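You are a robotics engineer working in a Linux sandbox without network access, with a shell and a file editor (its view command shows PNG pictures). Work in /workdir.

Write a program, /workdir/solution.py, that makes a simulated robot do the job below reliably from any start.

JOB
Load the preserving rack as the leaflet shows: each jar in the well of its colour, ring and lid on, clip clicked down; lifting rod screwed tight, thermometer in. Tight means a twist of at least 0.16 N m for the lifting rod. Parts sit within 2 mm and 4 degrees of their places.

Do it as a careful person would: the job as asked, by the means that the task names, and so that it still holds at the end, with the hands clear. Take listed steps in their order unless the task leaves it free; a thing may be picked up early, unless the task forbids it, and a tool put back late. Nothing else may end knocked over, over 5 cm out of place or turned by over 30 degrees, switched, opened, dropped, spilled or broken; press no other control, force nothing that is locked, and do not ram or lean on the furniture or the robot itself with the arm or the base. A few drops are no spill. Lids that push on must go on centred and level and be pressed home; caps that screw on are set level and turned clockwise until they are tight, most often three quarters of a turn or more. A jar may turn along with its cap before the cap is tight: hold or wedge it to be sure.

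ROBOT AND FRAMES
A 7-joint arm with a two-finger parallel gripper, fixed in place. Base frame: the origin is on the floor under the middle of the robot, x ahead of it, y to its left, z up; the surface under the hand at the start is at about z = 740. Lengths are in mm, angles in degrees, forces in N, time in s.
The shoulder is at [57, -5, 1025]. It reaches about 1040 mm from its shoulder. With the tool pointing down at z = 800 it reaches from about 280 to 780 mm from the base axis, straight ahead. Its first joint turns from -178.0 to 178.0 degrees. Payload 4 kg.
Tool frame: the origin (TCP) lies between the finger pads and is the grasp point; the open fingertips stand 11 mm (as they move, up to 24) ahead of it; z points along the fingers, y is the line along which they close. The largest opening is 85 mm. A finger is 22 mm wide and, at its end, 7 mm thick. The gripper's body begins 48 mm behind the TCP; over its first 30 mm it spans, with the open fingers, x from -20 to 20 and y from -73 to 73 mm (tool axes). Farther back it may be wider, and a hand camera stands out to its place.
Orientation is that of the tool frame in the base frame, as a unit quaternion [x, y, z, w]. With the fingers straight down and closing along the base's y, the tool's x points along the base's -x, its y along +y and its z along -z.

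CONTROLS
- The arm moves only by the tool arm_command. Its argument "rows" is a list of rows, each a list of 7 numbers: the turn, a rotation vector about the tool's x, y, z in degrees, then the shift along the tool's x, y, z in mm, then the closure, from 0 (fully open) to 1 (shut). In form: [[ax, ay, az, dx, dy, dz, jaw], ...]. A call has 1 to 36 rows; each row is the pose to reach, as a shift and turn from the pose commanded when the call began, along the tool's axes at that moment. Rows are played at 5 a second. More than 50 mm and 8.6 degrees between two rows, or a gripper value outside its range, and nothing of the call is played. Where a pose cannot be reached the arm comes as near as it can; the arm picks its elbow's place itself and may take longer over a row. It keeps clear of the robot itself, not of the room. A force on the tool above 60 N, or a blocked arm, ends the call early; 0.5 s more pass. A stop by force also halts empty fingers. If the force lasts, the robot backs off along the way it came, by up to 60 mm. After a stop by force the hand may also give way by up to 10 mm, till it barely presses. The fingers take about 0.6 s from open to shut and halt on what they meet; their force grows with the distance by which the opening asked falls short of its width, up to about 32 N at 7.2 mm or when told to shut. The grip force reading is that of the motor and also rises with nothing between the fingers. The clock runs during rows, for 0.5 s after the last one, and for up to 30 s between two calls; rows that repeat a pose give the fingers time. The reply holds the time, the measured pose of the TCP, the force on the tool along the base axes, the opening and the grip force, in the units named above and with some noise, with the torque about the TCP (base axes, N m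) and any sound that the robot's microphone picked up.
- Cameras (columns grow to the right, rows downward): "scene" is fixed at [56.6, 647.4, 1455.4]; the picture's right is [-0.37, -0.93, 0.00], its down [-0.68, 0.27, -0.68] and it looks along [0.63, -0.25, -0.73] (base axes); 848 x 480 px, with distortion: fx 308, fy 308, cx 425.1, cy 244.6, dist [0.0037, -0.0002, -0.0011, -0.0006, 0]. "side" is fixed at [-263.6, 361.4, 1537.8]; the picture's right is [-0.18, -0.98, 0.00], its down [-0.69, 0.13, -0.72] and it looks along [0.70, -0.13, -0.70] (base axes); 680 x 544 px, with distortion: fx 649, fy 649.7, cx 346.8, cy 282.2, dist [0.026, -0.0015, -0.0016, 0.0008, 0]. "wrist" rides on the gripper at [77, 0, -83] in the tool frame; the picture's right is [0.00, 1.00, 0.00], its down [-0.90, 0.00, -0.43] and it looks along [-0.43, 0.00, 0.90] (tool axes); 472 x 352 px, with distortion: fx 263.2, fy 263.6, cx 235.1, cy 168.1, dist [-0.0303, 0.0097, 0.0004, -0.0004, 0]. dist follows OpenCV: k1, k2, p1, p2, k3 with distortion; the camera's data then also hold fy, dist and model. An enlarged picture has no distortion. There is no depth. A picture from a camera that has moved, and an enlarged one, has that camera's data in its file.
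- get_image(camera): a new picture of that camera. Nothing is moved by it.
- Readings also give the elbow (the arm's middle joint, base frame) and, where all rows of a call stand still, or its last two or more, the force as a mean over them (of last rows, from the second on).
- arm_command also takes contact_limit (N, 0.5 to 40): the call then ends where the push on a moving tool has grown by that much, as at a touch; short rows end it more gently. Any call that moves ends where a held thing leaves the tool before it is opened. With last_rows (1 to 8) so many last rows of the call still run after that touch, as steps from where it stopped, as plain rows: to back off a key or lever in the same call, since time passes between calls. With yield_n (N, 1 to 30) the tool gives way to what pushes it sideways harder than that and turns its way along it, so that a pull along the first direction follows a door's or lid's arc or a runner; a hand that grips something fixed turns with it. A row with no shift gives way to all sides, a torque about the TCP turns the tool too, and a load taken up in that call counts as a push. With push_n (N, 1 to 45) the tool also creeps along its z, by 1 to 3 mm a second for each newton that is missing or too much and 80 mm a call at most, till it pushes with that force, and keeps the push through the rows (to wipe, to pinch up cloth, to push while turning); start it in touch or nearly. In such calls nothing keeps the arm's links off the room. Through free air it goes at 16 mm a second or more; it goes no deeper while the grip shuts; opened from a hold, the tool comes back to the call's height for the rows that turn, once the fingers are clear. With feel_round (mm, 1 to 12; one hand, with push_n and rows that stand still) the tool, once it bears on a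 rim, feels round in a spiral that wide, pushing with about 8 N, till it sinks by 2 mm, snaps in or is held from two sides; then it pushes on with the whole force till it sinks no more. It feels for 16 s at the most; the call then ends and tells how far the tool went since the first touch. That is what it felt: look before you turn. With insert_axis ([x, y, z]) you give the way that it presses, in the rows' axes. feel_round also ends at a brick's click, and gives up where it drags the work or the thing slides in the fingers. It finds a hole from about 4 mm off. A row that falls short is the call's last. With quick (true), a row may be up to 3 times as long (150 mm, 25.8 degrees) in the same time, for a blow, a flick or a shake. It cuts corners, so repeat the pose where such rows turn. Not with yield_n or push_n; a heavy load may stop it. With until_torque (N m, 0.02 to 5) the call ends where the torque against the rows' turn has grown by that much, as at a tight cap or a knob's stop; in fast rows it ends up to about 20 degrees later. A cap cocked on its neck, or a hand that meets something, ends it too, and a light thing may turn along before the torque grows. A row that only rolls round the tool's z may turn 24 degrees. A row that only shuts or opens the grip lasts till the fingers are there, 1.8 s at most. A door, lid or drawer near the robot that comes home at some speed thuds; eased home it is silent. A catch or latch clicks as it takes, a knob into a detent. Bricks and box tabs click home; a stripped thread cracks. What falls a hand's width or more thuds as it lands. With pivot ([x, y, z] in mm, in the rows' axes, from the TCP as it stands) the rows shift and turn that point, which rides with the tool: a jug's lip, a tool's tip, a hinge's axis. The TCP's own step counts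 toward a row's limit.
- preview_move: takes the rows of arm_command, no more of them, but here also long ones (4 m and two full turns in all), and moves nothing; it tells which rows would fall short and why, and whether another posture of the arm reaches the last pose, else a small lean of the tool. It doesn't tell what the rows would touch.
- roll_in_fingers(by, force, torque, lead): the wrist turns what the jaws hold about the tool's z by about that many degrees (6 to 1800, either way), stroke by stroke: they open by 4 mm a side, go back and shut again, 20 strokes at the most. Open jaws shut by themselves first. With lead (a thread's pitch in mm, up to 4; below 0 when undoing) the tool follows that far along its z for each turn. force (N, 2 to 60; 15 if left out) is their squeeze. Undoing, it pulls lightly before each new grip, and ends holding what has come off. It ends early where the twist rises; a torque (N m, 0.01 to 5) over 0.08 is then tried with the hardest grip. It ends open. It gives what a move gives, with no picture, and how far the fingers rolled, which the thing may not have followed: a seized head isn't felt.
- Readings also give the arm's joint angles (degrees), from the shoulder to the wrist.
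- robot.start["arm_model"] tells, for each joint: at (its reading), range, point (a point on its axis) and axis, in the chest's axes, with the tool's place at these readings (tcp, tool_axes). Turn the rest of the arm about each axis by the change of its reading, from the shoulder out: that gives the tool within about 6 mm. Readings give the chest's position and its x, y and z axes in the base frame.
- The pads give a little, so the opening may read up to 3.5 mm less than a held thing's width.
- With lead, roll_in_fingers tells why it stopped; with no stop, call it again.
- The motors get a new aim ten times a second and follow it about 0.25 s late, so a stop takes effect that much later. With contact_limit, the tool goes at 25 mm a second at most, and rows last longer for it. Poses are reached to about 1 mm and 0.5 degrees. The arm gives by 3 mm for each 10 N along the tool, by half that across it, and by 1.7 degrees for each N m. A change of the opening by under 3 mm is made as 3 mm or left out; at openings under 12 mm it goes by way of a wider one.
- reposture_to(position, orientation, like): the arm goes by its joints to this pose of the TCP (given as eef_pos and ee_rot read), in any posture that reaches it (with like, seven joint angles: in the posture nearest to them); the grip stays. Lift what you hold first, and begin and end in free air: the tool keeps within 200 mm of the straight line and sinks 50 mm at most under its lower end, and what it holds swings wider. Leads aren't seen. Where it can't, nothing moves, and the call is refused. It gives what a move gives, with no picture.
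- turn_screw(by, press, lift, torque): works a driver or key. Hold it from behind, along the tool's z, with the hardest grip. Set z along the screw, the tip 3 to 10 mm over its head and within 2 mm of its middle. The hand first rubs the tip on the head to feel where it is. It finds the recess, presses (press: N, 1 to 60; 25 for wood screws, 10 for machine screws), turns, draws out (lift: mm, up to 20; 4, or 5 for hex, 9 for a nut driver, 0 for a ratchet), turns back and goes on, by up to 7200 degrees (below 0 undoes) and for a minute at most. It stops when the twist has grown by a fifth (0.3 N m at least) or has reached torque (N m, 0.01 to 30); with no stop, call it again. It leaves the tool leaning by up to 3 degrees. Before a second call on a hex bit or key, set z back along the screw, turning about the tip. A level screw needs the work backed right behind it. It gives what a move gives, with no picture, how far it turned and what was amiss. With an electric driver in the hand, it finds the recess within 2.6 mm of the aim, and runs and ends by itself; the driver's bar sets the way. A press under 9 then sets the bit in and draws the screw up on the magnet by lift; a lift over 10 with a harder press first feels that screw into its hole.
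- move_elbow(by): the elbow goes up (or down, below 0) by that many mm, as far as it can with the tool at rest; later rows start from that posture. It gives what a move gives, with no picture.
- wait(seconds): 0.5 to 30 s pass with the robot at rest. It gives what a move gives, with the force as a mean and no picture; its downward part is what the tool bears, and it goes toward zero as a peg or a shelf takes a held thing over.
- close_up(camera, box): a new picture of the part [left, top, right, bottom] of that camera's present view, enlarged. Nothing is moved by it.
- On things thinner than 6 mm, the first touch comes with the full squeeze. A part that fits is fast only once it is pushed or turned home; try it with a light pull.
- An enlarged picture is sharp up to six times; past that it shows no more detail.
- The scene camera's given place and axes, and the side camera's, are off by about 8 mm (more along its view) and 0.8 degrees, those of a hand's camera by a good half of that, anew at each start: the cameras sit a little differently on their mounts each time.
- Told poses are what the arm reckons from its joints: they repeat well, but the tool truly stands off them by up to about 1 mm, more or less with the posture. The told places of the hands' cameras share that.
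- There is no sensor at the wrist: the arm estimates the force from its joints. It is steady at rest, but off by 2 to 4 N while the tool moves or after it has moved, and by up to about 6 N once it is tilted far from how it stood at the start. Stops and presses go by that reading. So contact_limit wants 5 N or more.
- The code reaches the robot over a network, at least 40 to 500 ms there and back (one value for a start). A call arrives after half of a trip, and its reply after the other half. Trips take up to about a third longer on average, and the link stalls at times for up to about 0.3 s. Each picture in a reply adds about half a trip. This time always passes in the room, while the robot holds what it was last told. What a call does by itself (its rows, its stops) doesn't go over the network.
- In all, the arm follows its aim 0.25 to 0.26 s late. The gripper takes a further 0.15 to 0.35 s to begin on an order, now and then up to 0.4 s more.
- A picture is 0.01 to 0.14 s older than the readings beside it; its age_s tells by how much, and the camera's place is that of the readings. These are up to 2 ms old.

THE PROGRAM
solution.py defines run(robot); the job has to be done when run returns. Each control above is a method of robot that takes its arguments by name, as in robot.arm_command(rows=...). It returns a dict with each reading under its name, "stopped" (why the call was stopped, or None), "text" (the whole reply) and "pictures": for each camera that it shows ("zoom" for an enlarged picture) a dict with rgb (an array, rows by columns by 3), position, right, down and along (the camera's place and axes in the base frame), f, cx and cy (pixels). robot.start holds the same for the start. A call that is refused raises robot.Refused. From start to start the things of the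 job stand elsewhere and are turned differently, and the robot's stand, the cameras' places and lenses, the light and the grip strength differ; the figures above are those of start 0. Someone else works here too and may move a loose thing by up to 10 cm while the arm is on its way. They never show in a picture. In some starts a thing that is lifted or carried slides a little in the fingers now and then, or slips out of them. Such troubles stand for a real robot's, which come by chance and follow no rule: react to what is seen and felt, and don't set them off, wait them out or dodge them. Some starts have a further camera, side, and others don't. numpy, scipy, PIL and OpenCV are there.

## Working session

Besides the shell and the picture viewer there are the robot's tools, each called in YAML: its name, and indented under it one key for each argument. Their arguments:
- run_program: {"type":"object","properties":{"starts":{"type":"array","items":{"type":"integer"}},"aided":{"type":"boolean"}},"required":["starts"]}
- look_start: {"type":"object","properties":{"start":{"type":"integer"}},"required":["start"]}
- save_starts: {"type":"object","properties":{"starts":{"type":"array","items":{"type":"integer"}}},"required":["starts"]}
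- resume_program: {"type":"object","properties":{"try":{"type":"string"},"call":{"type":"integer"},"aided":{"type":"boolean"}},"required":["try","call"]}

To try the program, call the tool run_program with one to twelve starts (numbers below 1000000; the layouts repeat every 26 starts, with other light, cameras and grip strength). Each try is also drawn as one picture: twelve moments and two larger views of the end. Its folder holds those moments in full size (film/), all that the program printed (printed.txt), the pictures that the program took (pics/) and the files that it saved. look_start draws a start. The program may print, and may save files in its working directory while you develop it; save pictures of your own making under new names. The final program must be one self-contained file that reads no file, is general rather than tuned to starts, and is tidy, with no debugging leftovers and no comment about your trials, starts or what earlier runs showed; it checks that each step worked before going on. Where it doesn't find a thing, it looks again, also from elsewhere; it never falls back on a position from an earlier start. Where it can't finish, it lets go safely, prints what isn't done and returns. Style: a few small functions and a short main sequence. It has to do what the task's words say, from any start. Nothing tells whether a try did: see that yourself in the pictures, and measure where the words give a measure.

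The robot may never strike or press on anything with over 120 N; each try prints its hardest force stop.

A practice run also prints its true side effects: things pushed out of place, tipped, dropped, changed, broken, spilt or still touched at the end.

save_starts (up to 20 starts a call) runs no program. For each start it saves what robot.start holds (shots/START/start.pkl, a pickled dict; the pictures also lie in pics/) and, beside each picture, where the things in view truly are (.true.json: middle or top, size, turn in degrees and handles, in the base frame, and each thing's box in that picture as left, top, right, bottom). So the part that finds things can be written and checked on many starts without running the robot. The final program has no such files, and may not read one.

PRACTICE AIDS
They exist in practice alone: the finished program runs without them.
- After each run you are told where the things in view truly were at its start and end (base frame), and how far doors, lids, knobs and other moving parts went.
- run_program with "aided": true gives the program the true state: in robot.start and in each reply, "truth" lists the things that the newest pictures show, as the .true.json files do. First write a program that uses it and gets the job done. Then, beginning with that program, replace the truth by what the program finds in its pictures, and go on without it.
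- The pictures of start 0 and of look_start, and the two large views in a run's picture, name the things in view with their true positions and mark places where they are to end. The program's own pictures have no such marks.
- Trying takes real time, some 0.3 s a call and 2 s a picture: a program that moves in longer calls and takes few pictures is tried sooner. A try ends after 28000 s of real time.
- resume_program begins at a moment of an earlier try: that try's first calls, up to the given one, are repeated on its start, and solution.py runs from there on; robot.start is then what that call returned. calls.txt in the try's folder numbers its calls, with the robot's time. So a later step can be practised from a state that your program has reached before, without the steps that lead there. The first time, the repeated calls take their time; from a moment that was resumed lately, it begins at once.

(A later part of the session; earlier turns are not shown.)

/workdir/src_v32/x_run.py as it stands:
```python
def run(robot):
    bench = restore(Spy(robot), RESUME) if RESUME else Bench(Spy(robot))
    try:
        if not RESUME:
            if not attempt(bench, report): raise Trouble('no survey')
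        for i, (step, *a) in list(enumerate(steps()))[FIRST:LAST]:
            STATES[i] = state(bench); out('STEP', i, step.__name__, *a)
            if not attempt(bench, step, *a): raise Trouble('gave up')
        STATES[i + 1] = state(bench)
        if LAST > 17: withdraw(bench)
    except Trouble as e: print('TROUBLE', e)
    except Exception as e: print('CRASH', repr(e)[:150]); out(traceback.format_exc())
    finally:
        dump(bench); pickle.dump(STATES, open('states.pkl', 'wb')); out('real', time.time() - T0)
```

```bash
cd /workdir; cat src/e_bench.py src/f_hand.py
```

```text
# ---------------------------------------------------------------- the workplace

STOCK = {**dict.fromkeys([BOARD, STAND, *JARS.values(), ROD, THERMOMETER], 1), RING: 4, LID: 4, CLIP: 4}
SIGHT = 14.5                            # the camera's clearest line of sight, from the tool's z


class Bench:
    """The arm, its camera, and what is known of the things on the table."""

    def __init__(self, robot):
        self.arm = Arm(robot)
        self.lens = robot.start["pictures"]["wrist"]
        self.mount = inverse(self.arm.pose) @ camera_pose(self.lens)
        self.correction, self.cast = np.eye(4), O
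        self.table, self.things = None, []
        self.held = None                # the thing in the fingers, and the grasp
        self.tried = []                 # the poses in which the hand came for things in this step
        self.lost = {}                  # for each kind, where one was last lost
        self.sweeps = 0
        self.surveyed = self.rack_known = False

    def of(self, kind):
        return [t for t in self.things if t.kind is kind]

    def loose(self, kind):
        return [t for t in self.of(kind) if not t.seated]

    def forget(self, thing, place):
        self.things.remove(thing)
        self.lost[thing.kind] = place * [1, 1, 0] + Z * TABLE

    @property
    def rack(self):
        return self.of(RACK)[0].pose

    def on_rack(self, things):
        return [t for t in things if t.kind in STOCK and apart(t.place, at(self.rack)) < 100]

    def on_table(self, place):
        """Whether a loose thing could be there."""
        x, y, _ = carry(inverse(self.of(LEAFLET)[0].pose), place)
        return depth_in(self.table, place) > 0 and not (x > 0 and abs(y) < 205)

    def obstacles(self, *but):
        return np.vstack([np.empty((0, 3))] + [t.points for t in self.things if t not in but])

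    def picture(self, points, margin=10):
        """An enlarged wrist picture that takes in the points."""
        local = carry(inverse(self.arm.pose @ self.mount @ self.correction), points)
        pixels = local[:, :2] / local[:, 2:].clip(30) * self.lens["f"] + [self.lens["cx"], self.lens["cy"]]
        size = np.array(self.lens["rgb"].shape[1::-1])
        margin = margin * self.lens["f"] / local[:, 2].clip(30).mean()
        low = (pixels.min(0) - margin).clip(0, size - 60)
        high = (pixels.max(0) + margin).clip(low + 60, size)
        reply = self.arm.robot.close_up(camera="wrist", box=[int(v) for v in (*low, *high)])
        view = View(reply["pictures"]["zoom"], self.arm.pose, self.arm.width, self.correction)
        view.colours -= self.cast
        return view

    def look(self, place, radius, distance=410, side=0.0, slant=None, offset=O):
        """Moves the camera over a place and takes a picture; none where it can't get there."""
        reach, angle = radial(place + offset)
        slant = np.clip((reach - 620) / 14, 0, 35) if slant is None else slant
        pose = tool(O, angle + side, slant + SIGHT)
        sight = heading(angle + side) * np.sin(np.radians(slant)) - Z * np.cos(np.radians(slant))
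        goal = shift(place + offset - distance * sight - at(pose @ self.mount)) @ pose
        path = self.arm.plan(goal, self.obstacles())
        if path is None or self.arm.follow(path):
            return []
        return [self.picture(circle(place, radius, Z)[:, :3], 0)]


def find_table(bench):
    angles = sorted(range(-60, 101, 40), reverse=bool(radial(at(bench.arm.pose))[1] > 20))
    views = [v for a in angles for v in bench.look(polar(660, a, TABLE), 600, 455, slant=20)]
    if not views:
        raise Trouble("the table was not seen")
    bench.cast = colour_cast(views)
    for view in views:
        view.colours -= bench.cast
    bench.table = table_outline(views)


def sweep(bench):
    """Close views that cover the table within the arm's reach, from other places each time."""
    views, stagger = [], bench.sweeps * 0.38 % 1
    bench.sweeps += 1
    for i, reach in enumerate(np.array([330, 510, 690, 860]) + 60 * stagger):
        step = np.degrees(200 / reach)
        for angle in np.arange(step * stagger - 90, 120, step)[::(-1) ** i]:
            if depth_in(bench.table, polar(reach, angle, TABLE)) > -45:
                views += bench.look(polar(reach, angle, TABLE), 175)
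    bench.table = table_outline(views, bench.table)
    return views


def find_fixture(bench, kind, views, depth):
    """The one thing of a kind that stands at least `depth` from the table's edge."""
    found = bench.of(kind) + locate(kind, views, lambda p: depth_in(bench.table, p) > depth, 1)
    if not found:
        raise Trouble(f"the {kind.name} was not found")
    return max(found, key=lambda thing: thing.match)


def find_rack(bench, views):
    """Finds the rack and the leaflet, and sets the camera true by the rack."""
    rack, leaflet = find_fixture(bench, RACK, views, 80), find_fixture(bench, LEAFLET, views, 100)
    load = [thing for thing in bench.things if thing.seated]
    bench.things = [t for t in bench.things if t.kind is not LEAFLET] + [leaflet]
    middle, across = rack.place + Z * 10, heading(radial(rack.place)[1] + 90)
    close = [v for s in (-150, 150) for v in bench.look(middle, 110, 330, offset=across * s)]
    for distance, side, slant in ((300, 90, 10), (230, 120, -SIGHT), (230, 0, -SIGHT), (230, -120, -SIGHT),
                                  (300, -90, 10)):
        close += bench.look(middle, 110, distance, side, slant)
    for view, thing in itertools.product(close, load):
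        view.hide(carry(rack.pose @ inverse(bench.rack), thing.points))
    correction, rack = calibrate(rack, close)
    if rack.match < 0.4:
        raise Trouble("the rack was not seen clearly")
    for thing in load:
        thing.pose = rack.pose @ inverse(bench.rack) @ thing.pose
    for view in views:
        view.pose = view.told @ correction
    leaflet.pose = fit(LEAFLET, leaflet.pose, views, 10).pose
    bench.things = [t for t in bench.things if t.kind is not RACK] + [rack]
    bench.correction, bench.rack_known = correction, True


def check_rack(bench):
    """Sees by its holes whether the rack still stands where it did."""
    view = bench.picture(bench.of(RACK)[0].points, 0)
    for thing in bench.on_rack(bench.things):
        view.hide(thing.points)
    view.hide(carry(bench.arm.pose, bench.arm.load.points))
    plain = edge_offsets(view, rack_marks, bench.rack, 1.5)[3]
    if len(plain) > 40 and plain.mean() < 0.2:
        bench.of(RACK)[0].match, bench.rack_known = 0.3, False
        raise Trouble("the rack has moved")


def add_things(bench, kind, views, again, lifts=(0,)):
    """Adds what the views show of a kind's missing things; tells whether all are known then.

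    A search that is made again is less choosy.
    """
    def is_new(place):
        alike = bench.of(ROD) + bench.of(THERMOMETER) if kind in STICKS else bench.of(kind)
        return bench.on_table(place) and all(apart(place, t.place) > 25 for t in alike)

    missing = STOCK[kind] - len(bench.of(kind))
    if missing:
        found = locate(kind, views, is_new, missing, again > 0 or kind in STICKS, lifts)
        bench.things += [thing for thing in found if thing.match > kind.sure - 0.1 * again][:missing]
    return len(bench.of(kind)) == STOCK[kind]


def search_near(bench, kind, place, again):
    """Looks closely, from over a place and from round it, for a thing that was lost there."""
    offsets = O, *(120 * heading(radial(place)[1] + np.arange(0, 360, 90) + 30 * again))
    views = [view for offset in offsets for view in bench.look(place, 150, 350, offset=offset)]
    return add_things(bench, kind, views, again + 1, (0, 9, 20, 40, 68))


def survey(bench):
    """Finds the table and the rack where they are not known, and all that is not yet on the rack."""
    bench.arm.straighten()
    if bench.table is None:
        find_table(bench)
    views = sweep(bench)
    if not bench.rack_known:
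        find_rack(bench, views)
    bench.things = bench.of(RACK) + bench.of(LEAFLET) + bench.on_rack(bench.things)
    for again in range(3):
        views = sweep(bench) if again else views
        for view in views:
            view.hide(bench.of(LEAFLET)[0].points)
        missing = [kind for kind in STOCK if not add_things(bench, kind, views, again)]
        if all([kind in bench.lost and search_near(bench, kind, bench.lost[kind], again) for kind in missing]):
            break
    bench.surveyed = True


# ---------------------------------------------------------------- choosing grasps and places

TILTS = 0, 10, 20, 35, 45, 52, 58
STEEP = -0.45                           # the fingers always point down by more than this


@dataclass
class Grasp:
    pose: np.ndarray                    # the hand, in the thing's frame
    opening: float
    width: float                        # what the fingers read when they hold it
    cost: float = 0.0
    shallow: bool = False               # the fingertips feel their way down to what the thing lies on


def pinch(place, facing, tilt, width):
    """The hand with the low end of its pads, shut to `width`, at a place."""
    x = -11 * np.clip(tilt / 40, -1, 1)
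    lift = (11 - abs(x)) * abs(np.sin(np.radians(tilt)))
    return tool(place + Z * lift, facing, tilt) @ shift([-x, 0, -fingertip(width)])


def is_upright(thing, within=25):
    return between(thing.pose[:3, 2], Z) < within


def grasp_of(thing, hand, opening, width, cost=0.0, shallow=False):
    return Grasp(inverse(thing.pose) @ hand, opening, width, cost, shallow)


def jar_grasps(jar):
    return [grasp_of(jar, tool(carry(jar.pose, Z * 52), facing, tilt), opening, 53.5, tilt / 8 + cost)
            for facing in ROUND for tilt in (0, 8, 16, 26) for opening, cost in ((74, 0), (63, 1))
            if is_upright(jar, 6)]


def lid_grasps(lid):
    return [grasp_of(lid, pinch(lid.place + Z * 2.5, facing, tilt, 54), opening, 53.5, tilt / 12 + cost)
            for facing in ROUND for tilt in (0, 10, 20, 30, 42) for opening, cost in ((70, 0), (62, 1))
            if is_upright(lid, 4)]


def tab_grasps(ring, depth=7, cost=0):
    """The fingers reach down past both sides of the tab."""
    return [Grasp(shift([39 + out, 0, -depth]) @ turn([lean, tilt, 0]) @ pinch(O, 180, 0, 12), 19, 11,
                  cost + out + (abs(lean) + abs(tilt)) / 2, depth < 0)
            for out in (0, 2) for lean in (0, -3, 3) for tilt in (0, -3, 3)]


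def tab_tip_grasps(ring):
    """The very fingertips pinch the tab where it lies flat on something."""
    return tab_grasps(ring, -1.8, 4)


def push_grasps(ring, way):
    """The open fingers stand behind the ring, outside of its rails."""
    behind = flat(ring.place, bearing(way)) @ shift([-33, 0, -4])
    return [grasp_of(ring, behind @ turn([lean, tilt, 0]) @ pinch(O, 180, 0, 39), 39, 39,
                     (abs(lean) + abs(tilt)) / 4) for lean in (0, -3, 3, -6, 6) for tilt in (0, -6, 6)]


def rake_grasps(thing, way):
    """The shut fingertips stand just over the table behind a part of the thing."""
    grasps, foot = [], flat(thing.place * [1, 1, 0] + Z * (TABLE + 6), bearing(way))
    for behind, aside, side, tilt in itertools.product(
            range(5, 50, 8), (0, -9, 9), (0, -12, 12), TILTS):
        hand = pinch(carry(foot, [-behind, aside, 0]), radial(thing.place)[1] + side, tilt, 0)
        if hand_gap(hand, 0, thing.points) > 2:
            grasps.append(grasp_of(thing, hand, 0, 0, behind / 15 + abs(aside) / 6 + tilt / 30))
    return grasps


def turning_clip_grasps(clip):
    """Across the legs of a clip on its side, and aslant, so that the same hand can stand it on its feet."""
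    place, way = carry(clip.pose, Z * 2) - Z * 6.3, bearing(-clip.pose[:3, 2])
    return [grasp_of(clip, pinch(place, way, tilt, 61), opening, 60, cost + abs(tilt - 45) / 15)
            for tilt in (45, 40, 50) for opening, cost in ((76, 0), (68, 1)) if abs(clip.pose[2, 1]) > 0.95]


def hump_grasps(clip):
    along = bearing(clip.pose[:3, 0])
    return [grasp_of(clip, pinch(carry(clip.pose, Z * 11), along + back, tilt, 16), 32, 16, abs(tilt) / 8)
            for back in (0, 180) for tilt in (0, 10, 20, 30) if is_upright(clip, 8)]


def head_grasps(thing):
    """Over the head toward the foot, so that the same hand can hold a stick or a jar upright."""
    height, width, depth = {ROD: (0, 31, 8), THERMOMETER: (0, 42, 12)}.get(thing.kind, (40, 53, 12))
    place, way = carry(thing.pose, Z * height), bearing(-thing.pose[:3, 2])
    return [grasp_of(thing, tool(place, way, tilt) @ shift(Z * (depth - fingertip(width))), width + 16, width,
                     abs(tilt - 45) / 10) for tilt in (45, 38, 52)]


def face_grasps(stick):
    """Between the two faces of the head, short of the shaft. The rod's knob tapers, so it holds less well."""
    along, (width, cost) = stick.pose[:3, 2], (25.5, 7) if stick.kind is ROD else (12, 2.5)
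    askew, short = about(stick.place, swing(along * [1, 1, 0], along)), shift(-Z * (6 + fingertip(width)))
    return [grasp_of(stick, askew @ tool(stick.place, bearing(along) + side, tilt) @ short, width + 14, width,
                     cost + tilt / 25) for side in (90, -90) for tilt in TILTS]


def any_grasps(thing):
    """All ways to pinch the thing, however it lies."""
    grasps, body = face_grasps(thing) if thing.kind in STICKS else [], thing.points
    for p, twin, side in itertools.product(thing.kind.pinches, thing.kind.twins[:12], (1, -1)):
        frame = thing.pose @ turn(Z * twin)
        place, across = carry(frame, p.place), side * frame[:3, :3] @ p.across
        slope = abs(between(across, Z) - 90)
        for tilt in TILTS if slope < 50 else ():
            hand = about(place, swing(across * [1, 1, 0], across)) @ pinch(
                place - Z * p.depth, bearing(across) + 90, tilt, p.width)
            if hand_gap(hand, p.width + 3, body) > 0:
                grasps.append(grasp_of(thing, hand, p.width + p.room, p.width, p.cost + (slope + tilt) / 20,
                                       p.depth < 0))
    return grasps


def backed(hand):
    return hand @ shift(-Z * 72 / max(-hand[2, 2], 0.75))


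def raised(hand, height=70):
    return shift(Z * height) @ hand


def awkwardness(hand, opening, obstacles):
    """The cost of having the hand at a thing, and of the ways there and back; infinite if it won't do."""
    if hand[2, 2] > STEEP or wrist_angles(hand) is None:
        return np.inf
    poses = hand, backed(hand), raised(hand)
    cost = sum(map(strain, poses)) / 2
    if cost == np.inf or hand_bottom(hand, opening) < TABLE - 0.5:
        return np.inf
    near = obstacles[apart(obstacles, at(hand)) < 330]
    gap = min(hand_gap(pose, opening, near) for pose in (*poses, hand @ shift(-Z * 25)))
    return cost + max(0, 10 - gap) / 3 if gap > 1.5 else np.inf


def ranked_grasps(bench, thing, grasps):
    """The grasps that will do, with their costs, the best first; one that was tried before costs more."""
    obstacles, costs = bench.obstacles(thing), []
    for grasp in grasps:
        hand = thing.pose @ grasp.pose
        repeats = sum(np.allclose(hand, pose, rtol=0, atol=[0.1, 0.1, 0.1, 8]) for pose in bench.tried)
        costs.append(grasp.cost + 2 * repeats + awkwardness(hand, grasp.opening, obstacles))
    return [(c, g) for c, g in sorted(zip(costs, grasps), key=lambda pair: pair[0]) if c < np.inf]


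def ranked_targets(bench, thing, grasp, targets, roll):
    """The targets, and their twins, at which the grasp can deliver the thing; the best first."""
    obstacles, found = bench.obstacles(thing), []
    for i, target in enumerate(targets):
        for pose in (target @ turn(Z * a) for a in thing.kind.twins):
            cost = awkwardness(pose @ grasp.pose, grasp.opening, obstacles)
            if cost < np.inf:
                found.append((cost + i / 10 + abs(wrist_angles(pose @ grasp.pose)[3] - roll) / 150, pose))
        if found and min(cost for cost, _ in found) < 1.5 + i / 8:
            break
    return sorted(found, key=lambda pair: pair[0])


def best_grasp(bench, thing, grasps, targets):
    """The least awkward grasp that serves for both taking and placing, with its cost."""
    best, ups = (np.inf, None), [(t @ turn(Z * a))[2, :3] for t in targets[:1] for a in thing.kind.twins]
    grasps = [g for g in grasps if any(up @ g.pose[:3, 2] < STEEP for up in ups)]
    for cost, grasp in ranked_grasps(bench, thing, grasps)[:25]:
        if cost < best[0] - 0.7:
            placed = ranked_targets(bench, thing, grasp, targets, wrist_angles(thing.pose @ grasp.pose)[3])
            if placed and cost + placed[0][0] < best[0]:
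                best = cost + placed[0][0], grasp
    return best


def free_spots(bench, thing):
    """Roomy places within easy reach, the best first."""
    nearest = cKDTree(bench.obstacles(thing)[:, :2])
    spots = [polar(r, a, TABLE) for r in range(380, 690, 25) for a in np.arange(-80, 110, 1500 / r)]
    room = [min(nearest.query(s[:2])[0], depth_in(bench.table, s) + 10, 110) for s in spots]
    worth = [r - apart(s, thing.place) / 25 - abs(radial(s)[0] - 540) / 10 for r, s in zip(room, spots)]
    chosen = []
    for i in np.argsort(worth)[::-1]:
        if room[i] > 45 and len(chosen) < 12 and all(apart(spots[i], s) > 55 for s in chosen):
            chosen.append(spots[i])
    return chosen


def free_poses(bench, thing, rest, next_grasps):
    """Poses on free table in which one of the next grasps will be easy."""
    obstacles = bench.obstacles(thing)
    nearest, found = cKDTree(obstacles[:, :2]), []
    for i, spot in enumerate(free_spots(bench, thing)):
        for angle in range(0, 360, 30 if len(thing.kind.headings(rest)) > 1 else 360):
            there = Thing(thing.kind, flat(spot, radial(spot)[1] + angle) @ rest)
            if (nearest.query(there.points[:, :2])[0].min() > 18
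                    and min(depth_in(bench.table, p) for p in there.points[::7]) > 25):
                grasps = next_grasps(there)
                cost = min((awkwardness(there.pose @ g.pose, g.opening, obstacles)
                            for g in grasps if g.cost < grasps[0].cost + 0.6), default=0)
                found.append((cost + i / 5, there.pose))
    return [pose for cost, pose in sorted(found, key=lambda pair: pair[0])[:14] if cost < 8]


# ---------------------------------------------------------------- taking and setting down

def holds(arm, grasp):
    return grasp.width - 4.5 < arm.width < grasp.width + 3.5


def look_again(bench, thing, slack=LEVEL):
    """Updates a thing's pose from a new picture; tells how far it was off."""
    view = bench.picture(thing.points)
    for lenient, needed in ((False, thing.kind.sure / 2), (bool(thing.views), 0.55)):
        seen = fit(thing.kind, thing.pose, [view], 5, slack, lenient=lenient)
        if seen.match > needed:
            break
    else:
        bench.forget(thing, thing.place)
        raise Trouble(f"the {thing.kind.name} is not where it should be")
    if thing.views and apart(seen.place, thing.place) < 5:
        seen = fit(thing.kind, seen.pose, [view] * 4 + thing.views, 2, lenient=lenient)
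    else:
        thing.views = []
    off = np.linalg.norm(seen.points - thing.points, axis=1).max()
    thing.pose = seen.pose
    return off


def approach(bench, thing, grasp):
    """Goes over the thing, looks at it once more and lowers the open fingers; tells the hand's aim."""
    arm = bench.arm
    bench.tried.append(thing.pose @ grasp.pose)
    for _ in range(3):
        arm.opening = grasp.opening
        hand = thing.pose @ grasp.pose
        arm.travel(backed(hand), bench.obstacles(), then=[hand, raised(hand)])
        if look_again(bench, thing) < 6:
            break
    hand = thing.pose @ grasp.pose
    if awkwardness(hand, grasp.opening, bench.obstacles(thing)) == np.inf:
        raise Misfit(f"no room for the hand at the {thing.kind.name}")
    arm.line(hand @ shift(-Z * 34))
    touched = arm.line(hand @ shift(-Z * 8), contact_limit=8)
    if touched or arm.line(hand @ shift(Z * 4 * grasp.shallow), contact_limit=6):
        if np.linalg.norm(at(arm.pose) - at(hand)) > 3.5:
            raise Trouble(f"the hand met something at the {thing.kind.name}")
    return hand


def take(bench, thing, grasp):
    arm, hand = bench.arm, approach(bench, thing, grasp)
    arm.grip(grasp.width - 1.5 if grasp.shallow else 0)
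    if not holds(arm, grasp):
        arm.grip(grasp.opening)
        raise Trouble(f"the fingers missed the {thing.kind.name}")
    sideways = Y * at(inverse(arm.pose) @ hand)[1]
    arm.load = Thing(thing.kind, inverse(arm.pose @ shift(sideways)) @ thing.pose)
    bench.held = thing, grasp
    if arm.line(raised(arm.pose), 10):
        raise Trouble(f"the {thing.kind.name} did not come up")


def regauge(bench, reach, slack, outline=None):
    """Measures how the thing sits in the fingers now; tells whether it was seen there."""
    arm = bench.arm
    expected = Thing(arm.load.kind, arm.pose @ arm.load.pose)
    view = bench.picture(expected.points, 2 * reach)
    seen = fit(expected.kind, expected.pose, [view], reach, slack, arm.pose @ shift(Z * 15), outline)
    if seen.match > 0.45:
        arm.load.pose = inverse(arm.pose) @ seen.pose
    return seen.match > 0.45


def bring(bench, targets, height=45):
    """Carries the thing over one of the targets and tells which."""
    arm, (thing, grasp) = bench.arm, bench.held
    for _, target in ranked_targets(bench, thing, grasp, targets, arm.reading["joint angles"][6])[:6]:
        hand = target @ inverse(arm.load.pose)
        path = arm.plan(raised(hand, height), bench.obstacles(thing), then=[hand])
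        if path:
            if arm.follow(path) or not arm.is_holding:
                raise Trouble(f"the {thing.kind.name} did not arrive")
            return target
    raise Trouble(f"no way to bring the {thing.kind.name} to its place")


def lower(bench, target, entry=3.0):
    """Lowers the thing till it bears on something; tells how much too high it is then."""
    arm = bench.arm
    hand = target @ inverse(arm.load.pose)
    arm.line(raised(hand, entry + 12), 10)
    if not arm.line(raised(hand, entry + 2), contact_limit=7):
        arm.line(raised(hand, -6), contact_limit=6)
    return arm.pose[2, 3] - hand[2, 3]


def feel_in(bench, target, depth):
    """Lowers the thing `depth` into its hole; where it bears on the rim, tries a little to each side."""
    arm, (thing, grasp) = bench.arm, bench.held
    across = bearing(arm.pose[:3, 1])
    for distance, angle in [(0, 0), *itertools.product((2.2, 4.4), (90, -90, 0, 180))]:
        high = lower(bench, shift(distance * heading(across + angle)) @ target, depth)
        if high < depth / 2:
            if high > -4.5 and holds(arm, grasp):
                return
            break
        arm.nudge(Z * 6)
    raise Trouble(f"the {thing.kind.name} does not go in")


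def let_go(bench, pose=None):
    """Opens the fingers and draws the hand back."""
    arm, (thing, grasp) = bench.arm, bench.held
    thing.pose, thing.views = arm.pose @ arm.load.pose if pose is None else pose, []
    arm.load = bench.held = None
    arm.grip(grasp.opening)
    arm.line(backed(arm.pose), 15)


def settled(bench, target):
    """The target, moved level to where the held thing is."""
    return shift((at(bench.arm.pose @ bench.arm.load.pose) - at(target)) * [1, 1, 0]) @ target


def set_down(bench, targets):
    """Sets the thing down by touch, as it may have slid in the fingers."""
    target = bring(bench, targets)
    lower(bench, target, 20)
    if not bench.arm.is_holding:
        raise Trouble(f"the {bench.held[0].kind.name} slipped out")
    let_go(bench, settled(bench, target))


def is_covered(bench, thing):
    """Whether a stick lies on or over the thing."""
    for stick in bench.loose(ROD) + bench.loose(THERMOMETER):
        if stick is not thing:
            distance, nearest = cKDTree(thing.points[:, :2]).query(stick.points[:, :2])
            under = thing.points[nearest[distance < 5], 2].max(initial=0)
            if (stick.points[distance < 5, 2] > under).any():
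                return True
    return False


def handiest(bench, things, grasps_of, targets_of):
    """The thing that is easiest to move, with its grasp and its targets; or None."""
    best = np.inf, None
    for thing in sorted(things, key=lambda t: radial(t.place)[0]):
        if best[0] > 3 and not is_covered(bench, thing):
            targets = targets_of(thing)
            cost, grasp = best_grasp(bench, thing, grasps_of(thing), targets)
            if cost < best[0]:
                best = cost, (thing, grasp, targets)
    return best[1]


def move_one(bench, things, grasps_of, rest, next_grasps):
    """Sets one of the things on free table, ready for its next grasp; tells whether it could."""
    choice = handiest(bench, things, grasps_of, lambda t: free_poses(bench, t, rest, next_grasps))
    if choice:
        take(bench, *choice[:2])
        set_down(bench, choice[2])
    return bool(choice)
```

```bash
cd /workdir; cat src/g_job.py src/x_dev.py src/x_run.py; cat dev.py t4.py
```

```text
# ---------------------------------------------------------------- getting hold of the parts

def stages(kind):
    """How a thing gets handier, the best first: by which grasps, into which rest, for which grasps next."""
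    if kind is CLIP:
        return [(turning_clip_grasps, kind.rests[0], hump_grasps), (any_grasps, kind.rests[1], turning_clip_grasps),
                (any_grasps, kind.rests[2], hump_grasps)]
    then = {RING: [tab_tip_grasps], LID: [lid_grasps], ROD: [head_grasps], THERMOMETER: [head_grasps]}
    return [(any_grasps, rest, grasps) for rest, grasps in zip(kind.rests, then.get(kind, [jar_grasps, head_grasps]))]


def lay_aside(bench, things):
    return any(move_one(bench, things, *stage) for stage in stages(things[0].kind))


def rake_in(bench, thing):
    """Draws a low thing over free table toward the robot; tells whether it could."""
    others = cKDTree(bench.obstacles(thing))
    for way in 80 * heading(radial(thing.place)[1] + np.array([180, 150, 210, 120, 240])):
        swept = np.vstack([thing.points + way * share for share in (0.25, 0.5, 0.75, 1)])
        if others.query(swept)[0].min() > 5 and bench.on_table(thing.place + 1.5 * way):
            choice = handiest(bench, [thing], lambda t: rake_grasps(t, way), lambda t: [shift(way) @ t.pose])
            if choice:
                hand = approach(bench, thing, choice[1])
                bench.arm.line(shift(way) @ hand, 8)
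                bench.arm.line(backed(bench.arm.pose))
                survey(bench)
                return True
    return False


def make_room(bench, things):
    """Moves away what lies nearest to things that can't be taken, or else rakes one of them in."""
    others = [t for kind in (*STICKS, LID, CLIP, *JARS.values()) for t in bench.loose(kind) if t not in things]
    gaps = {t: min(cKDTree(t.points).query(thing.points)[0].min() for thing in things) for t in others}
    if not (any(gaps[t] < 90 and lay_aside(bench, [t]) for t in sorted(others, key=gaps.get))
            or any(t.kind in (CLIP, LID, *STICKS) and rake_in(bench, t) for t in things)):
        raise Trouble(f"no {things[0].kind.name} can be taken")


def way_out(bench, ring):
    """For a ring that lies in line on a pair of rails, the push that brings its tab out past their ends."""
    for board in bench.of(BOARD):
        local = inverse(board.pose) @ ring.pose
        (x, y, z), side = at(local), np.sign(local[0, 0])
        if abs(x) < RAIL_END - 35 and abs(abs(y) - 42.5) < 4 and abs(z - 15) < 3 and abs(local[0, 0]) > 0.98:
            return board.pose[:3, 0] * 1.025 * ((RAIL_END - 22) * side - x)
    return None


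def slide_ring(bench, rings):
    """Pushes the foremost ring along its rails, or else lays one aside; tells whether it could."""
    arm, in_line = bench.arm, [ring for ring in rings if way_out(bench, ring) is not None]
    foremost = sorted(in_line, key=lambda ring: np.linalg.norm(way_out(bench, ring)))[:1]
    choice = handiest(bench, foremost, lambda ring: push_grasps(ring, way_out(bench, ring)),
                      lambda ring: [shift(way_out(bench, ring)) @ ring.pose])
    if not choice:
        return lay_aside(bench, rings)
    ring, board = choice[0], bench.of(BOARD)[0]
    hand, way = approach(bench, ring, choice[1]), way_out(bench, ring)
    if way is None:
        raise Trouble("the ring has left its rails")
    arm.line(shift(way + 4 * unit(way)) @ hand, 8)
    arm.nudge(-3 * unit(way))
    arm.line(backed(arm.pose))
    ring.pose = shift(way) @ ring.pose
    views = bench.look(board.place, 130, 300)
    for thing in (board, *in_line) if views else ():
        thing.pose, thing.views = fit(thing.kind, thing.pose, views).pose, views
    return True


def fetch(bench, kind, grasps_of, target, prepare=lay_aside):
    """Takes a thing in a grasp that can deliver it, first of all one that lies astray on the rack."""
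    for _ in range(6):
        things = bench.on_rack(bench.loose(kind)) or bench.loose(kind)
        if not things:
            raise Trouble(f"no {kind.name} was found")
        choice = handiest(bench, things, grasps_of, lambda thing: [target])
        if choice:
            take(bench, *choice[:2])
            return choice[0]
        if not prepare(bench, things):
            make_room(bench, things)
    raise Trouble(f"no {kind.name} can be taken")


def deliver(bench, target, height=45):
    """Carries the thing over its place on the rack and tells the pose to lower it to."""
    target = bring(bench, [target], height)
    if not holds(bench.arm, bench.held[1]):
        raise Trouble(f"the {bench.held[0].kind.name} has slid in the fingers")
    check_rack(bench)
    return target


# ---------------------------------------------------------------- the steps of the job

def confirm(bench, thing, target, slack):
    """Looks at a thing that was let go and marks it as seated if it is."""
    look_again(bench, thing, slack)
    tilt, high = between(thing.pose[:3, 2], Z), thing.place[2] - target[2, 3]
    if apart(thing.place, at(target)) > 3.5 or tilt > 5 or abs(high) > 4.5:
        raise Trouble(f"the {thing.kind.name} does not sit right")
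    thing.seated = True


def in_well(bench, colour, height, angle=0.0):
    return bench.rack @ flat(WELL_CIRCLE * heading(WELLS[colour]) + Z * (7 + height), angle)


def seat_jar(bench, colour):
    jar = fetch(bench, JARS[colour], jar_grasps, in_well(bench, colour, 0))
    target = deliver(bench, in_well(bench, colour, 0))
    feel_in(bench, target, 16)
    let_go(bench, target)
    jar.seated = True


def seat_ring(bench, colour):
    def grasps_of(ring):
        return tab_grasps(ring) + (tab_tip_grasps(ring) if way_out(bench, ring) is None else [])

    arm, target = bench.arm, in_well(bench, colour, 56, 0 if colour in ("purple", "yellow") else 180)
    ring = fetch(bench, RING, grasps_of, target, slide_ring)
    deliver(bench, target)
    if not regauge(bench, 5, (4, 0.4, 3, 0.7, 5, 0.7)):
        raise Trouble("the ring is not in the fingers")
    for height in (22, 11, 0.8):
        arm.line(raised(target @ inverse(arm.load.pose), height), 5)
    let_go(bench)
    confirm(bench, ring, target, (3, 3, 2, 3, 3, 5))


def seat_lid(bench, colour):
    lid = fetch(bench, LID, lid_grasps, in_well(bench, colour, 58))
    target = deliver(bench, in_well(bench, colour, 58))
    if lower(bench, target, 6) > 2.5:
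        raise Trouble("the lid does not go on")
    bench.arm.nudge(-Z * 4)
    bench.arm.nudge(Z * 3)
    let_go(bench, settled(bench, target))
    confirm(bench, lid, target, (3, 3, 0, 0, 0, 0))


def press_down(arm, place, snaps):
    """Presses straight down in steps till one more snap is heard, or the force grows too high."""
    free = arm.reading["force"][2]
    for _ in range(12):
        if arm.snaps == snaps and arm.reading["force"][2] - free < 34:
            arm.nudge((place - at(arm.pose)) * [0.7, 0.7, 0] - Z * 3.5)
    arm.nudge(Z * max(arm.reading["force"][2] - 3, 0) * 0.55)


def seat_clip(bench, colour):
    clip = fetch(bench, CLIP, hump_grasps, in_well(bench, colour, 63, 90))
    target = deliver(bench, in_well(bench, colour, 63, 90), 55)
    arm, snaps = bench.arm, bench.arm.snaps
    if lower(bench, target, 26) > 12:
        raise Trouble("the clip does not go over the lid")
    press_down(arm, at(target @ inverse(arm.load.pose)), snaps)
    if arm.snaps == snaps:
        raise Trouble("the clip did not click")
    let_go(bench, target)
    clip.seated = True


def gauge_tip(bench, length, near):
    """Finds where the tip of the upright stick is, by touching bare table and looking at it there."""
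    arm, stick = bench.arm, bench.held[0]
    spots = sorted(free_spots(bench, stick)[:6], key=lambda spot: apart(spot, near))
    high = lower(bench, bring(bench, [shift(spot + Z * length) for spot in spots], 25))
    arm.load.pose = arm.load.pose @ shift(-Z * high)
    arm.nudge(Z * 12)
    regauge(bench, 9, (0, 0.3, 0, 0.5, 5, 0.5), rod_tip if stick.kind is ROD else thermometer_tip)


def insert_stick(bench, kind, mouth, depth):
    """Takes a stick by its head, turns it upright and stands it `depth` deep in a hole of the rack."""
    arm, length = bench.arm, -kind.body[:, 2].min()
    target = bench.rack @ shift(mouth + Z * (length - depth))
    stick = fetch(bench, kind, head_grasps, target)
    gauge_tip(bench, length, at(target))
    target = deliver(bench, target, depth + 20)
    feel_in(bench, target, depth)
    arm.nudge(-Z * 3)
    arm.grip(bench.held[1].opening)
    arm.grip(0)
    if not holds(arm, bench.held[1]):
        raise Trouble(f"the {kind.name} did not stay upright")
    let_go(bench, target)
    return stick


def screw_tight(bench, rod):
    arm, hand = bench.arm, tool(rod.place + Z * 6, radial(rod.place)[1])
    arm.opening = 50
    arm.travel(backed(hand), bench.obstacles())
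    arm.line(raised(hand, 25))
    arm.line(hand, contact_limit=8)
    for _ in range(6):
        tight = "rose to the torque" in arm.call("roll_in_fingers", by=720, force=15, torque=0.25, lead=1.5)["text"]
        if tight or arm.width < 20:
            break
    if arm.width < 20:
        bench.forget(rod, rod.place)
    arm.grip(50)
    arm.line(backed(arm.pose))
    if not tight:
        raise Trouble("the rod did not come tight")


def seat_rod(bench):
    standing = [rod for rod in bench.loose(ROD) if is_upright(rod)]
    rod = standing[0] if standing else insert_stick(bench, ROD, Z * 26, 6)
    screw_tight(bench, rod)
    rod.seated = True


def seat_thermometer(bench):
    insert_stick(bench, THERMOMETER, TUBE, 45).seated = True


def steps():
    """The steps in the leaflet's order."""
    closing, others = (seat_ring, seat_lid, seat_clip), ("green", "purple", "yellow")
    return ([(seat_jar, colour) for colour in WELLS] + [(step, "orange") for step in closing]
            + [(step, colour) for step in closing for colour in others] + [(seat_rod,), (seat_thermometer,)])


# ---------------------------------------------------------------- the main sequence

def empty_hand(bench):
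    """Draws the hand up and puts back what it still holds."""
    arm = bench.arm
    arm.nudge(Z * np.clip(TABLE + 170 - arm.pose[2, 3], 0, 70), step=10)
    if bench.held and arm.is_holding:
        set_down(bench, [bench.held[0].pose])
    elif bench.held:
        bench.forget(bench.held[0], at(arm.pose))
        arm.load = bench.held = None


def withdraw(bench):
    empty_hand(bench)
    bench.arm.straighten()


def recover(bench):
    """After any trouble, and at first: frees the hand and looks over the table."""
    if not bench.surveyed:
        empty_hand(bench)
        survey(bench)


def attempt(bench, step, *details):
    """Does a step, with new tries after any trouble; tells whether it got done."""
    bench.tried = []
    for _ in range(10):
        try:
            recover(bench)
            step(bench, *details)
            return True
        except (Trouble, bench.arm.robot.Refused) as trouble:
            print(f"{step.__name__}: {trouble}")
            bench.surveyed &= isinstance(trouble, Misfit)
    return False


# ================================================================ development wrapper
import pickle, time, traceback
np.set_printoptions(suppress=True, precision=1, linewidth=200)
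LOG, PICS, T0 = [], [], time.time()
CALLS = [0]
def out(*a):
    with open('log.txt', 'a') as f: f.write(' '.join(map(str, (f'[{CALLS[0]}]', *a))) + '\n')
def ps(pose):
    return f"{at(pose).round(1)} yaw {bearing(pose[:3,0] if abs(pose[2,0])<.9 else pose[:3,2]):.1f} tilt {between(pose[:3,2],Z):.1f}"
_view = View.__init__
def view_init(self, picture, hand, opening, correction):
    _view(self, picture, hand, opening, correction); self.n = len(PICS)
    z = {k: v for k, v in picture.items() if k != 'rgb'}
    z.update(rgb=cv2.imencode('.png', picture['rgb'])[1], tool=hand, width=opening, correction=correction, call=CALLS[0], name=traceback.extract_stack()[-3:][0].name, fits=[], truth=TRUTH[0]); PICS.append(z)
View.__init__ = view_init
TRUTH = [None]
class Spy:
    def __init__(s, r): s.r = r; s.start = r.start; s.Refused = r.Refused
    def __getattr__(s, n):
        def f(**k):
            CALLS[0] += 1
            r = getattr(s.r, n)(**k)
            if 'truth' in r: TRUTH[0] = r['truth']
            ex = ' | '.join(l for l in r['text'].split('\n') if not l.startswith(('time_s','eef_pos','ee_rot','force:','moment','width','gripper_force','joint','elbow','chest','truth','mean force','stopped','stops so','no fault')))
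            if n == 'preview_move':
                if 'fall short' in ex: out('   preview', ex[ex.find('('):][:150])
            elif n != 'close_up' and (r.get('stopped') or ex or n != 'arm_command' or VERBOSE):
                st = (r.get('stopped') or '').replace('the force on the tool changed by as much as was asked', 'TOUCH').split('; the commanded')[0]
                out('  ', n[:4], r.get('eef_pos'), 'F', r.get('force'), 'w', r.get('width'), st, ex[:200], r.get('joint angles') if n != 'arm_command' else '')
            return r
        return f
VERBOSE = False
def true_near(kind, p):
    name = kind.name.split()[-1]
    c = [t for t in TRUTH[0] or [] if t['name'].endswith(name)]
    if not c: return ''
    t = min(c, key=lambda t: apart(np.array(t['centre']), p))
    return f"TRUE {t['centre']} yaw {t['yaw']} tilt {t['tilt']} z {t['foot_top_z']}" if apart(np.array(t['centre']), p) < 80 else ''
def report(bench):
    out('cast', bench.cast.round(2).tolist(), 'correction', at(bench.correction), turn_of(bench.correction).round(2).tolist())
    for t in bench.things: out(' ', t.kind.name, ps(t.pose), f'm {t.match:.2f} v{len(t.views)}', true_near(t.kind, t.place)[:26])
def dump(bench):
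    pickle.dump(PICS, open('log.pkl', 'wb'))
    pickle.dump(state(bench), open('state.pkl', 'wb'))
def state(bench):
    return dict(cast=bench.cast, correction=bench.correction, table=bench.table, mount=bench.mount, lens={k: bench.lens[k] for k in ('f', 'cx', 'cy')}, things=[(t.kind.name, t.pose, t.seated) for t in bench.things], call=CALLS[0])

_fit = fit
def fit(kind, pose, views, *a, **k):
    t = _fit(kind, pose, views, *a, **k)
    who = traceback.extract_stack()[-2].name
    if who not in ('locate', 'find_rack') and views:
        d = inverse(a[2] if len(a) > 2 else level_frame(pose))
        e = d @ t.pose @ inverse(pose) @ inverse(d)
        PICS[views[0].n]['fits'].append((kind.name, pose, t.pose, t.match))
        out(f'  {who} #{views[0].n} {kind.name} m {t.match:.2f} d', at(e), turn_of(e), ps(t.pose), true_near(kind, t.place) if len(views) == 1 else '')
    return t
_take = take
def take(bench, thing, grasp):
    _take(bench, thing, grasp); out('  width', bench.arm.width)
_lower = lower
def lower(bench, target, *a):
    h = _lower(bench, target, *a); hand = target @ inverse(bench.arm.load.pose)
    out('  lower', to_polar(hand, 0).round(), 'err', at(bench.arm.pose) - at(hand), turn_of(inverse(hand) @ bench.arm.pose)); return h
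STATES = {}
import builtins
def print(*a): builtins.print(f'[{CALLS[0]}]', *a); out('!!', *a)
_add = add_things
def add_things(bench, kind, views, *a):
    n = len(bench.things); ok = _add(bench, kind, views, *a)
    if (len(STATES) and len(bench.things) > n and kind not in (BOARD, STAND)) or not ok: out('  found', kind.name, ok, ' '.join(f'{t.place[0]:.0f},{t.place[1]:.0f}:{t.match:.2f}' for t in bench.things[n:]))
    return ok
_offsets = edge_offsets
def edge_offsets(view, outline, pose, reach, *a):
    r = _offsets(view, outline, pose, reach, *a)
    if outline is rack_marks and reach == 1.5: out(f'  rackcheck #{view.n} n {len(r[3])} plain {r[3].mean() if len(r[3]) else 0:.2f}')
    return r
_approach = approach
def approach(bench, thing, grasp):
    h = thing.pose @ grasp.pose
    out('approach', thing.kind.name, 'polar', to_polar(h, 0).round(), 'open', grasp.opening, 'cost', round(grasp.cost, 1), f't {time.time()-T0:.0f}')
    return _approach(bench, thing, grasp)
KINDS = {k.name: k for k in (*STOCK, RACK, LEAFLET)}
def restore(robot, s):
    b = Bench.__new__(Bench); b.arm = Arm(robot); b.lens = dict(s['lens'], rgb=np.zeros((352, 472, 3))); b.mount = s['mount']; b.correction = s['correction']; b.table = s['table']
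    b.held = None; b.lost = {}; b.tried = []; b.cast = s.get('cast', O); b.sweeps = 1; b.surveyed = b.rack_known = True; b.things = [Thing(KINDS[n], p, seated=d) for n, p, d in s['things']]; CALLS[0] = s['call']; return b
INJECT = {}
_follow = Arm.follow
def follow(self, poses, **limits):
    who = [f.name for f in traceback.extract_stack()[-4:-1]]
    p = INJECT.get(self.load.kind.name.split()[-1], 0) if self.load else 0
    share = 1 if who[-1] == 'bring' else 0.3 if 'take' in who and 'grip' not in who else 0.1 if 'lower' in who else 0
    if p and INJECT['left'] > 0 and RNG[0].random() < p * share:
        k = RNG[0].integers(1, len(poses) + 1); INJECT['left'] -= 1; was = self.opening
        _follow(self, poses[:k], **limits); name = self.load.kind.name
        self.opening = self.width + 5; _follow(self, [self.pose] * 3); self.opening = was
        _follow(self, [self.pose] * 3); out('INJECT', name, who[-2:], k, len(poses), 'from', ps(self.pose @ self.load.pose)); return True
    return _follow(self, poses, **limits)
Arm.follow = follow
RNG = [None]
def run(robot):
    bench = restore(Spy(robot), RESUME) if RESUME else Bench(Spy(robot))
    RNG[0] = np.random.default_rng(int(abs(sum(robot.start['eef_pos'])) * 1000 + robot.start['pictures']['wrist']['f'] * 1e4))
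    try:
        if not RESUME:
            if not attempt(bench, report): raise Trouble('no survey')
        for i, (step, *a) in list(enumerate(steps()))[FIRST:LAST]:
            STATES[i] = state(bench); out('STEP', i, step.__name__, *a)
            if not attempt(bench, step, *a): raise Trouble('gave up')
        STATES[i + 1] = state(bench)
        if LAST > 17: withdraw(bench)
    except Trouble as e: print('TROUBLE', e)
    except Exception as e: print('CRASH', repr(e)[:150]); out(traceback.format_exc())
    finally:
        dump(bench); pickle.dump(STATES, open('states.pkl', 'wb')); out('real', time.time() - T0)
"dev.py [RUN STEP] [LAST]: builds solution.py for a whole try or for a resume"
import sys,os,pickle,glob,base64,zlib
a=sys.argv[1:]; last=int(a.pop()) if len(a)%2 else 99
os.system('./mk.sh src/x_dev.py src/x_run.py')
with open('solution.py','a') as f:
    if a:
        d=glob.glob(f'runs/{a[0]}*')[0]; s=pickle.load(open(d+'/states.pkl','rb'))[int(a[1])]
        f.write(f"import base64\nRESUME=pickle.loads(base64.b64decode({base64.b64encode(pickle.dumps(s))}))\nFIRST,LAST={a[1]},{last}\n"); print('resume',os.path.basename(d),'call',s['call'])
    else: f.write(f'RESUME=None\nFIRST,LAST=0,{last}\n')
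"dry run of the planning with a mock robot"
import sys,pickle,time,os,glob,mock,numpy as np, solution as S
_l=S.lower
def LOWER(*a): _l(*a); return 0
_r=S.rake_in
def RAKE(b,t): b.raked=t.kind; return _r(b,t)
S.rake_in=RAKE
def dry(s,n=12,verbose=True,first=0):
    m=mock.Mock(n,S); b=S.restore(m,s); b.arm.straighten()
    S.look_again=lambda *a:0; S.Arm.is_holding=True; S.lower=LOWER; S.fit=lambda k,p,*a:S.Thing(k,p); S.regauge=lambda *a:True; S.check_rack=lambda b:0; S.survey=lambda b:(print("RAKE"),[setattr(t,"pose",S.shift(-80*S.heading(S.radial(t.place)[1]))@t.pose) for t in [max(b.things[2:],key=lambda t:S.radial(t.place)[0]*(t.kind is b.raked))]]); S.holds=lambda *a:True; b.picture=lambda *a:None; S.confirm=lambda b,t,*a:setattr(t,'seated',True)
    S.press_down=lambda arm,*a:setattr(arm,'snaps',arm.snaps+1)
    m.roll_in_fingers=lambda **k:{'text':'rose to the torque'}
    S.out=lambda *a:print(*a) if verbose and a[0] in('approach','STEP','  lower') else 0
    for i,(step,*a) in list(enumerate(S.steps()))[first:]:
        b.tried=[]; S.out('STEP',i,step.__name__,*a)
        try: step(b,*a)
        except S.Trouble as e: print(n,'FAILS at',i,step.__name__,e); return
    print(n,'ok',m.n)
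if __name__=='__main__':
    v='-v' in sys.argv
    for r in [a for a in sys.argv[1:] if a[0]!='-']:
        r,_,k=r.partition(':'); k=int(k or 0)
        d=glob.glob(f'/workdir/runs/{r}*')[0]; dry(pickle.load(open(d+'/states.pkl','rb'))[k],int(d.split('start')[1])%26,v,k)
```

```bash
cd /workdir; grep -n "def stick_grasps" -A22 src_v32/f_hand.py; cat t18.py t16.py mock.py; python dev.py; time python t4.py -v 031_start18:16
```

```text
101:def stick_grasps(stick):
102-    """From above or from a side, best near the head where the stick's weight is."""
103-    along, grasps = stick.pose[:3, 2], face_grasps(stick)
104-    head, shaft = (31, 8) if stick.kind is ROD else (42, 6)
105-    holds = [(down, shaft, 6, 12, cost) for down, cost in ((30, 0), (48, 1.5), (70, 3))]
106-    holds += [(0, head, 6, 12, 1), (27, shaft, 4, 8, 3)]
107-    for (down, width, depth, room, cost), roll, tilt, back in itertools.product(
108-            holds, range(-42, 43, 7), range(0, 55, 9), (0, 180)):
109-        place = stick.place - along * down
110-        hand = tool(place, bearing(along) + back, tilt) @ shift([8 * tilt / 45, 0, depth - fingertip(width)])
111-        grasps.append(grasp_of(stick, about(place, turn(along * roll)) @ hand, width + room, width,
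112-                               cost + abs(roll) / 20 + tilt / 25))
113-    return grasps
114-
115-
116-def face_grasps(stick):
117-    """Between the two faces of the head, short of the shaft."""
118-    along, width = stick.pose[:3, 2], 25 if stick.kind is ROD else 12
119-    askew = about(stick.place, swing(along * [1, 1, 0], along))
120-    return [grasp_of(stick, askew @ tool(stick.place, bearing(along) + side, tilt) @ shift(-Z * (6.5 + fingertip(width))),
121-                     width + 14, width, 2.5 + tilt / 25) for side in (90, -90) for tilt in (0, 20, 35, 45, 52, 58)]
122-
123-
"random stick places, dry"
import sys,glob,pickle,t4,builtins,solution as S; from solution import *
print=builtins.print
D=[d for d in sorted(glob.glob('runs/03*')) if 16 in pickle.load(open(d+'/states.pkl','rb'))]
def layout(seed):
    g=np.random.default_rng(seed); d=D[seed%len(D)]; s=pickle.load(open(d+'/states.pkl','rb'))[16]
    T=[t for t in s['things'] if t[0] not in('lifting rod','thermometer')]; st=[at(p) for n,p,_ in T if n=='stand'][0]
    for k in (ROD,THERMOMETER):
        obs=cKDTree(np.vstack([Thing(KINDS[n],p).points for n,p,_ in T])[:,:2])
        while 1:
            p=st*[1,1,0]+Z*TABLE+np.r_[g.uniform(-200,200,2),0]; t=Thing(k,flat(p,g.uniform(0,360))@k.rests[0]); mid=t.points.mean(0)
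            if 780<radial(p)[0]<985 and obs.query(t.points[:,:2])[0].min()>5 and min(depth_in(s['table'],q) for q in t.points[::5])>20: break
        T.append((k.name,t.pose,False))
    return dict(s,things=T),d
if __name__=='__main__':
  D=[d for d in D if radial([at(p) for n,p,_ in pickle.load(open(d+'/states.pkl','rb'))[16]['things'] if n=='stand'][0])[0]>700]
  for seed in (map(int,sys.argv[1].split(',')) if ',' in sys.argv[1] else range(*map(int,sys.argv[1].split(':')))):
    s,d=layout(seed); print(seed,*[f"{n[:3]} r{radial(at(p))[0]:.0f} dir{wrap(bearing(p[:3,2])-radial(at(p))[1]):.0f}" for n,p,_ in s['things'][-2:]],end=' ',flush=True)
    import os; os.makedirs(f'runs/x{seed}',exist_ok=True); pickle.dump({16:s},open(f'runs/x{seed}/states.pkl','wb'))
    t4.dry(s,12,'-v' in sys.argv,16)
import sys,pickle,mock,collections,numpy as np, solution as S
from solution import *
r,k=sys.argv[1].split(':'); kind=KINDS[sys.argv[2]]
s=pickle.load(open(f'runs/{r}/states.pkl','rb'))[int(k)]
b=restore(mock.Mock(int(r.split('start')[1])%26,S),s)
t=b.of(kind)[0]; print(ps(t.pose), radial(t.place))
obs=b.obstacles(t); C=collections.Counter(); near=[]
for g in stick_grasps(t):
    h=t.pose@g.pose; key=(g.width,g.opening)
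    if h[2,2]>-.45: C[key,'flat']+=1; continue
    if wrist_angles(h) is None: C[key,'reach']+=1; continue
    poses=h,backed(h),raised(h)
    if sum(map(strain,poses))==np.inf: C[key,'reach2',tuple(strain(p)==np.inf for p in poses)]+=1; continue
    hb=hand_bottom(h,g.opening)-TABLE
    gap=min(hand_gap(p,g.opening,obs) for p in (*poses,h@shift(-Z*25)))
    near.append((key,round(hb,1),round(gap,1),round(between(h[:3,2],-Z)),round(g.cost,1),round(sum(map(strain,poses))/2,1)))
    C[key,'bottom' if hb<-.5 else 'gap' if gap<1.5 else 'ok']+=1
for k,v in sorted(C.items(),key=str): print(k,v)
for n in sorted(near,key=lambda n:-min(n[1]+2,n[2]))[:20]: print(n)
import pickle,numpy as np,json,cv2
from scipy.spatial.transform import Rotation as Rot
class Mock:
    class Refused(Exception): pass
    def __init__(s,n,S):
        s.S=S; s.start=pickle.load(open(f'/workdir/shots/{n}/start.pkl','rb')); s.start['truth']=json.load(open(f'/workdir/shots/{n}/pics/000_side.true.json'))['things']
        s.T=S.shift(s.start['eef_pos'])@S.turn(Rot.from_quat(s.start['ee_rot']).as_rotvec(degrees=True)); s.w=85; s.n=0
    def rd(s):
        s.n+=1; q=s.S.wrist_angles(s.T) or (0,0,0,0)
        return {'eef_pos':list(s.T[:3,3]),'ee_rot':list(Rot.from_matrix(s.T[:3,:3]).as_quat()),'width':s.w,'stopped':None,'text':'','joint angles':[0,0,0,*np.round(q)],'force':[0,0,0]}
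    def arm_command(s,rows,**k):
        assert 1<=len(rows)<=36; p=np.zeros(6)
        for r in rows:
            assert np.linalg.norm(r[3:6]-p[3:])<=50 and np.degrees((Rot.from_rotvec(p[:3],degrees=True).inv()*Rot.from_rotvec(r[:3],degrees=True)).magnitude())<=8.6,(r,p); p=np.array(r[:6])
        s.T=s.T@s.S.shift(p[3:])@s.S.turn(p[:3]); s.w=85*(1-rows[-1][6]); return s.rd()
    def preview_move(s,rows): return {'text':''}
    def reposture_to(s,position,orientation,like): s.T=s.S.shift(position)@s.S.turn(Rot.from_quat(orientation).as_rotvec(degrees=True)); return s.rd()
    def close_up(s,camera,box):
        assert 0<=box[0]<box[2]<=472 and 0<=box[1]<box[3]<=352,box
        return {'pictures':{'zoom':{'rgb':np.zeros((351,472,3),np.uint8)}}}
STEP 16 seat_rod
approach lifting rod polar [884.  13. 776.   4. -35.  65.] open 43 cost 3.5 t 1
  lower [585.  70. 775.  20.  15.  89.] err [-0.  0. -6.] [-0. -0.  0.]
approach lifting rod polar [580.  71. 767. -45.   1. -91.] open 47 cost 0.0 t 1
  lower [ 501.   67.  877.   36.  -15. -112.] err [ 0. -0. -6.] [ 0. -0. -0.]
  lower [548.  21. 897.  39.   3. -85.] err [ 0.  0. -6.] [-0.  0.  0.]
STEP 17 seat_thermometer
approach thermometer polar [676. -12. 773.   0.  -0. -74.] open 18 cost 0.0 t 2
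  lower [601.  -3. 773.   1. -15. -90.] err [ 0. -0. -6.] [-0. -0. -0.]
approach thermometer polar [605.  -6. 768.  45.   1.  91.] open 58 cost 0.0 t 2
  lower [675.   4. 856. -20. -29. 146.] err [-0.  0. -6.] [-0. -0. -0.]
  lower [632.  25. 863. -35.  -0.  91.] err [ 0. -0. -6.] [ 0.  0. -0.]
18 ok 71
real	0m2.375s
user	0m2.491s
sys	0m0.064s
```

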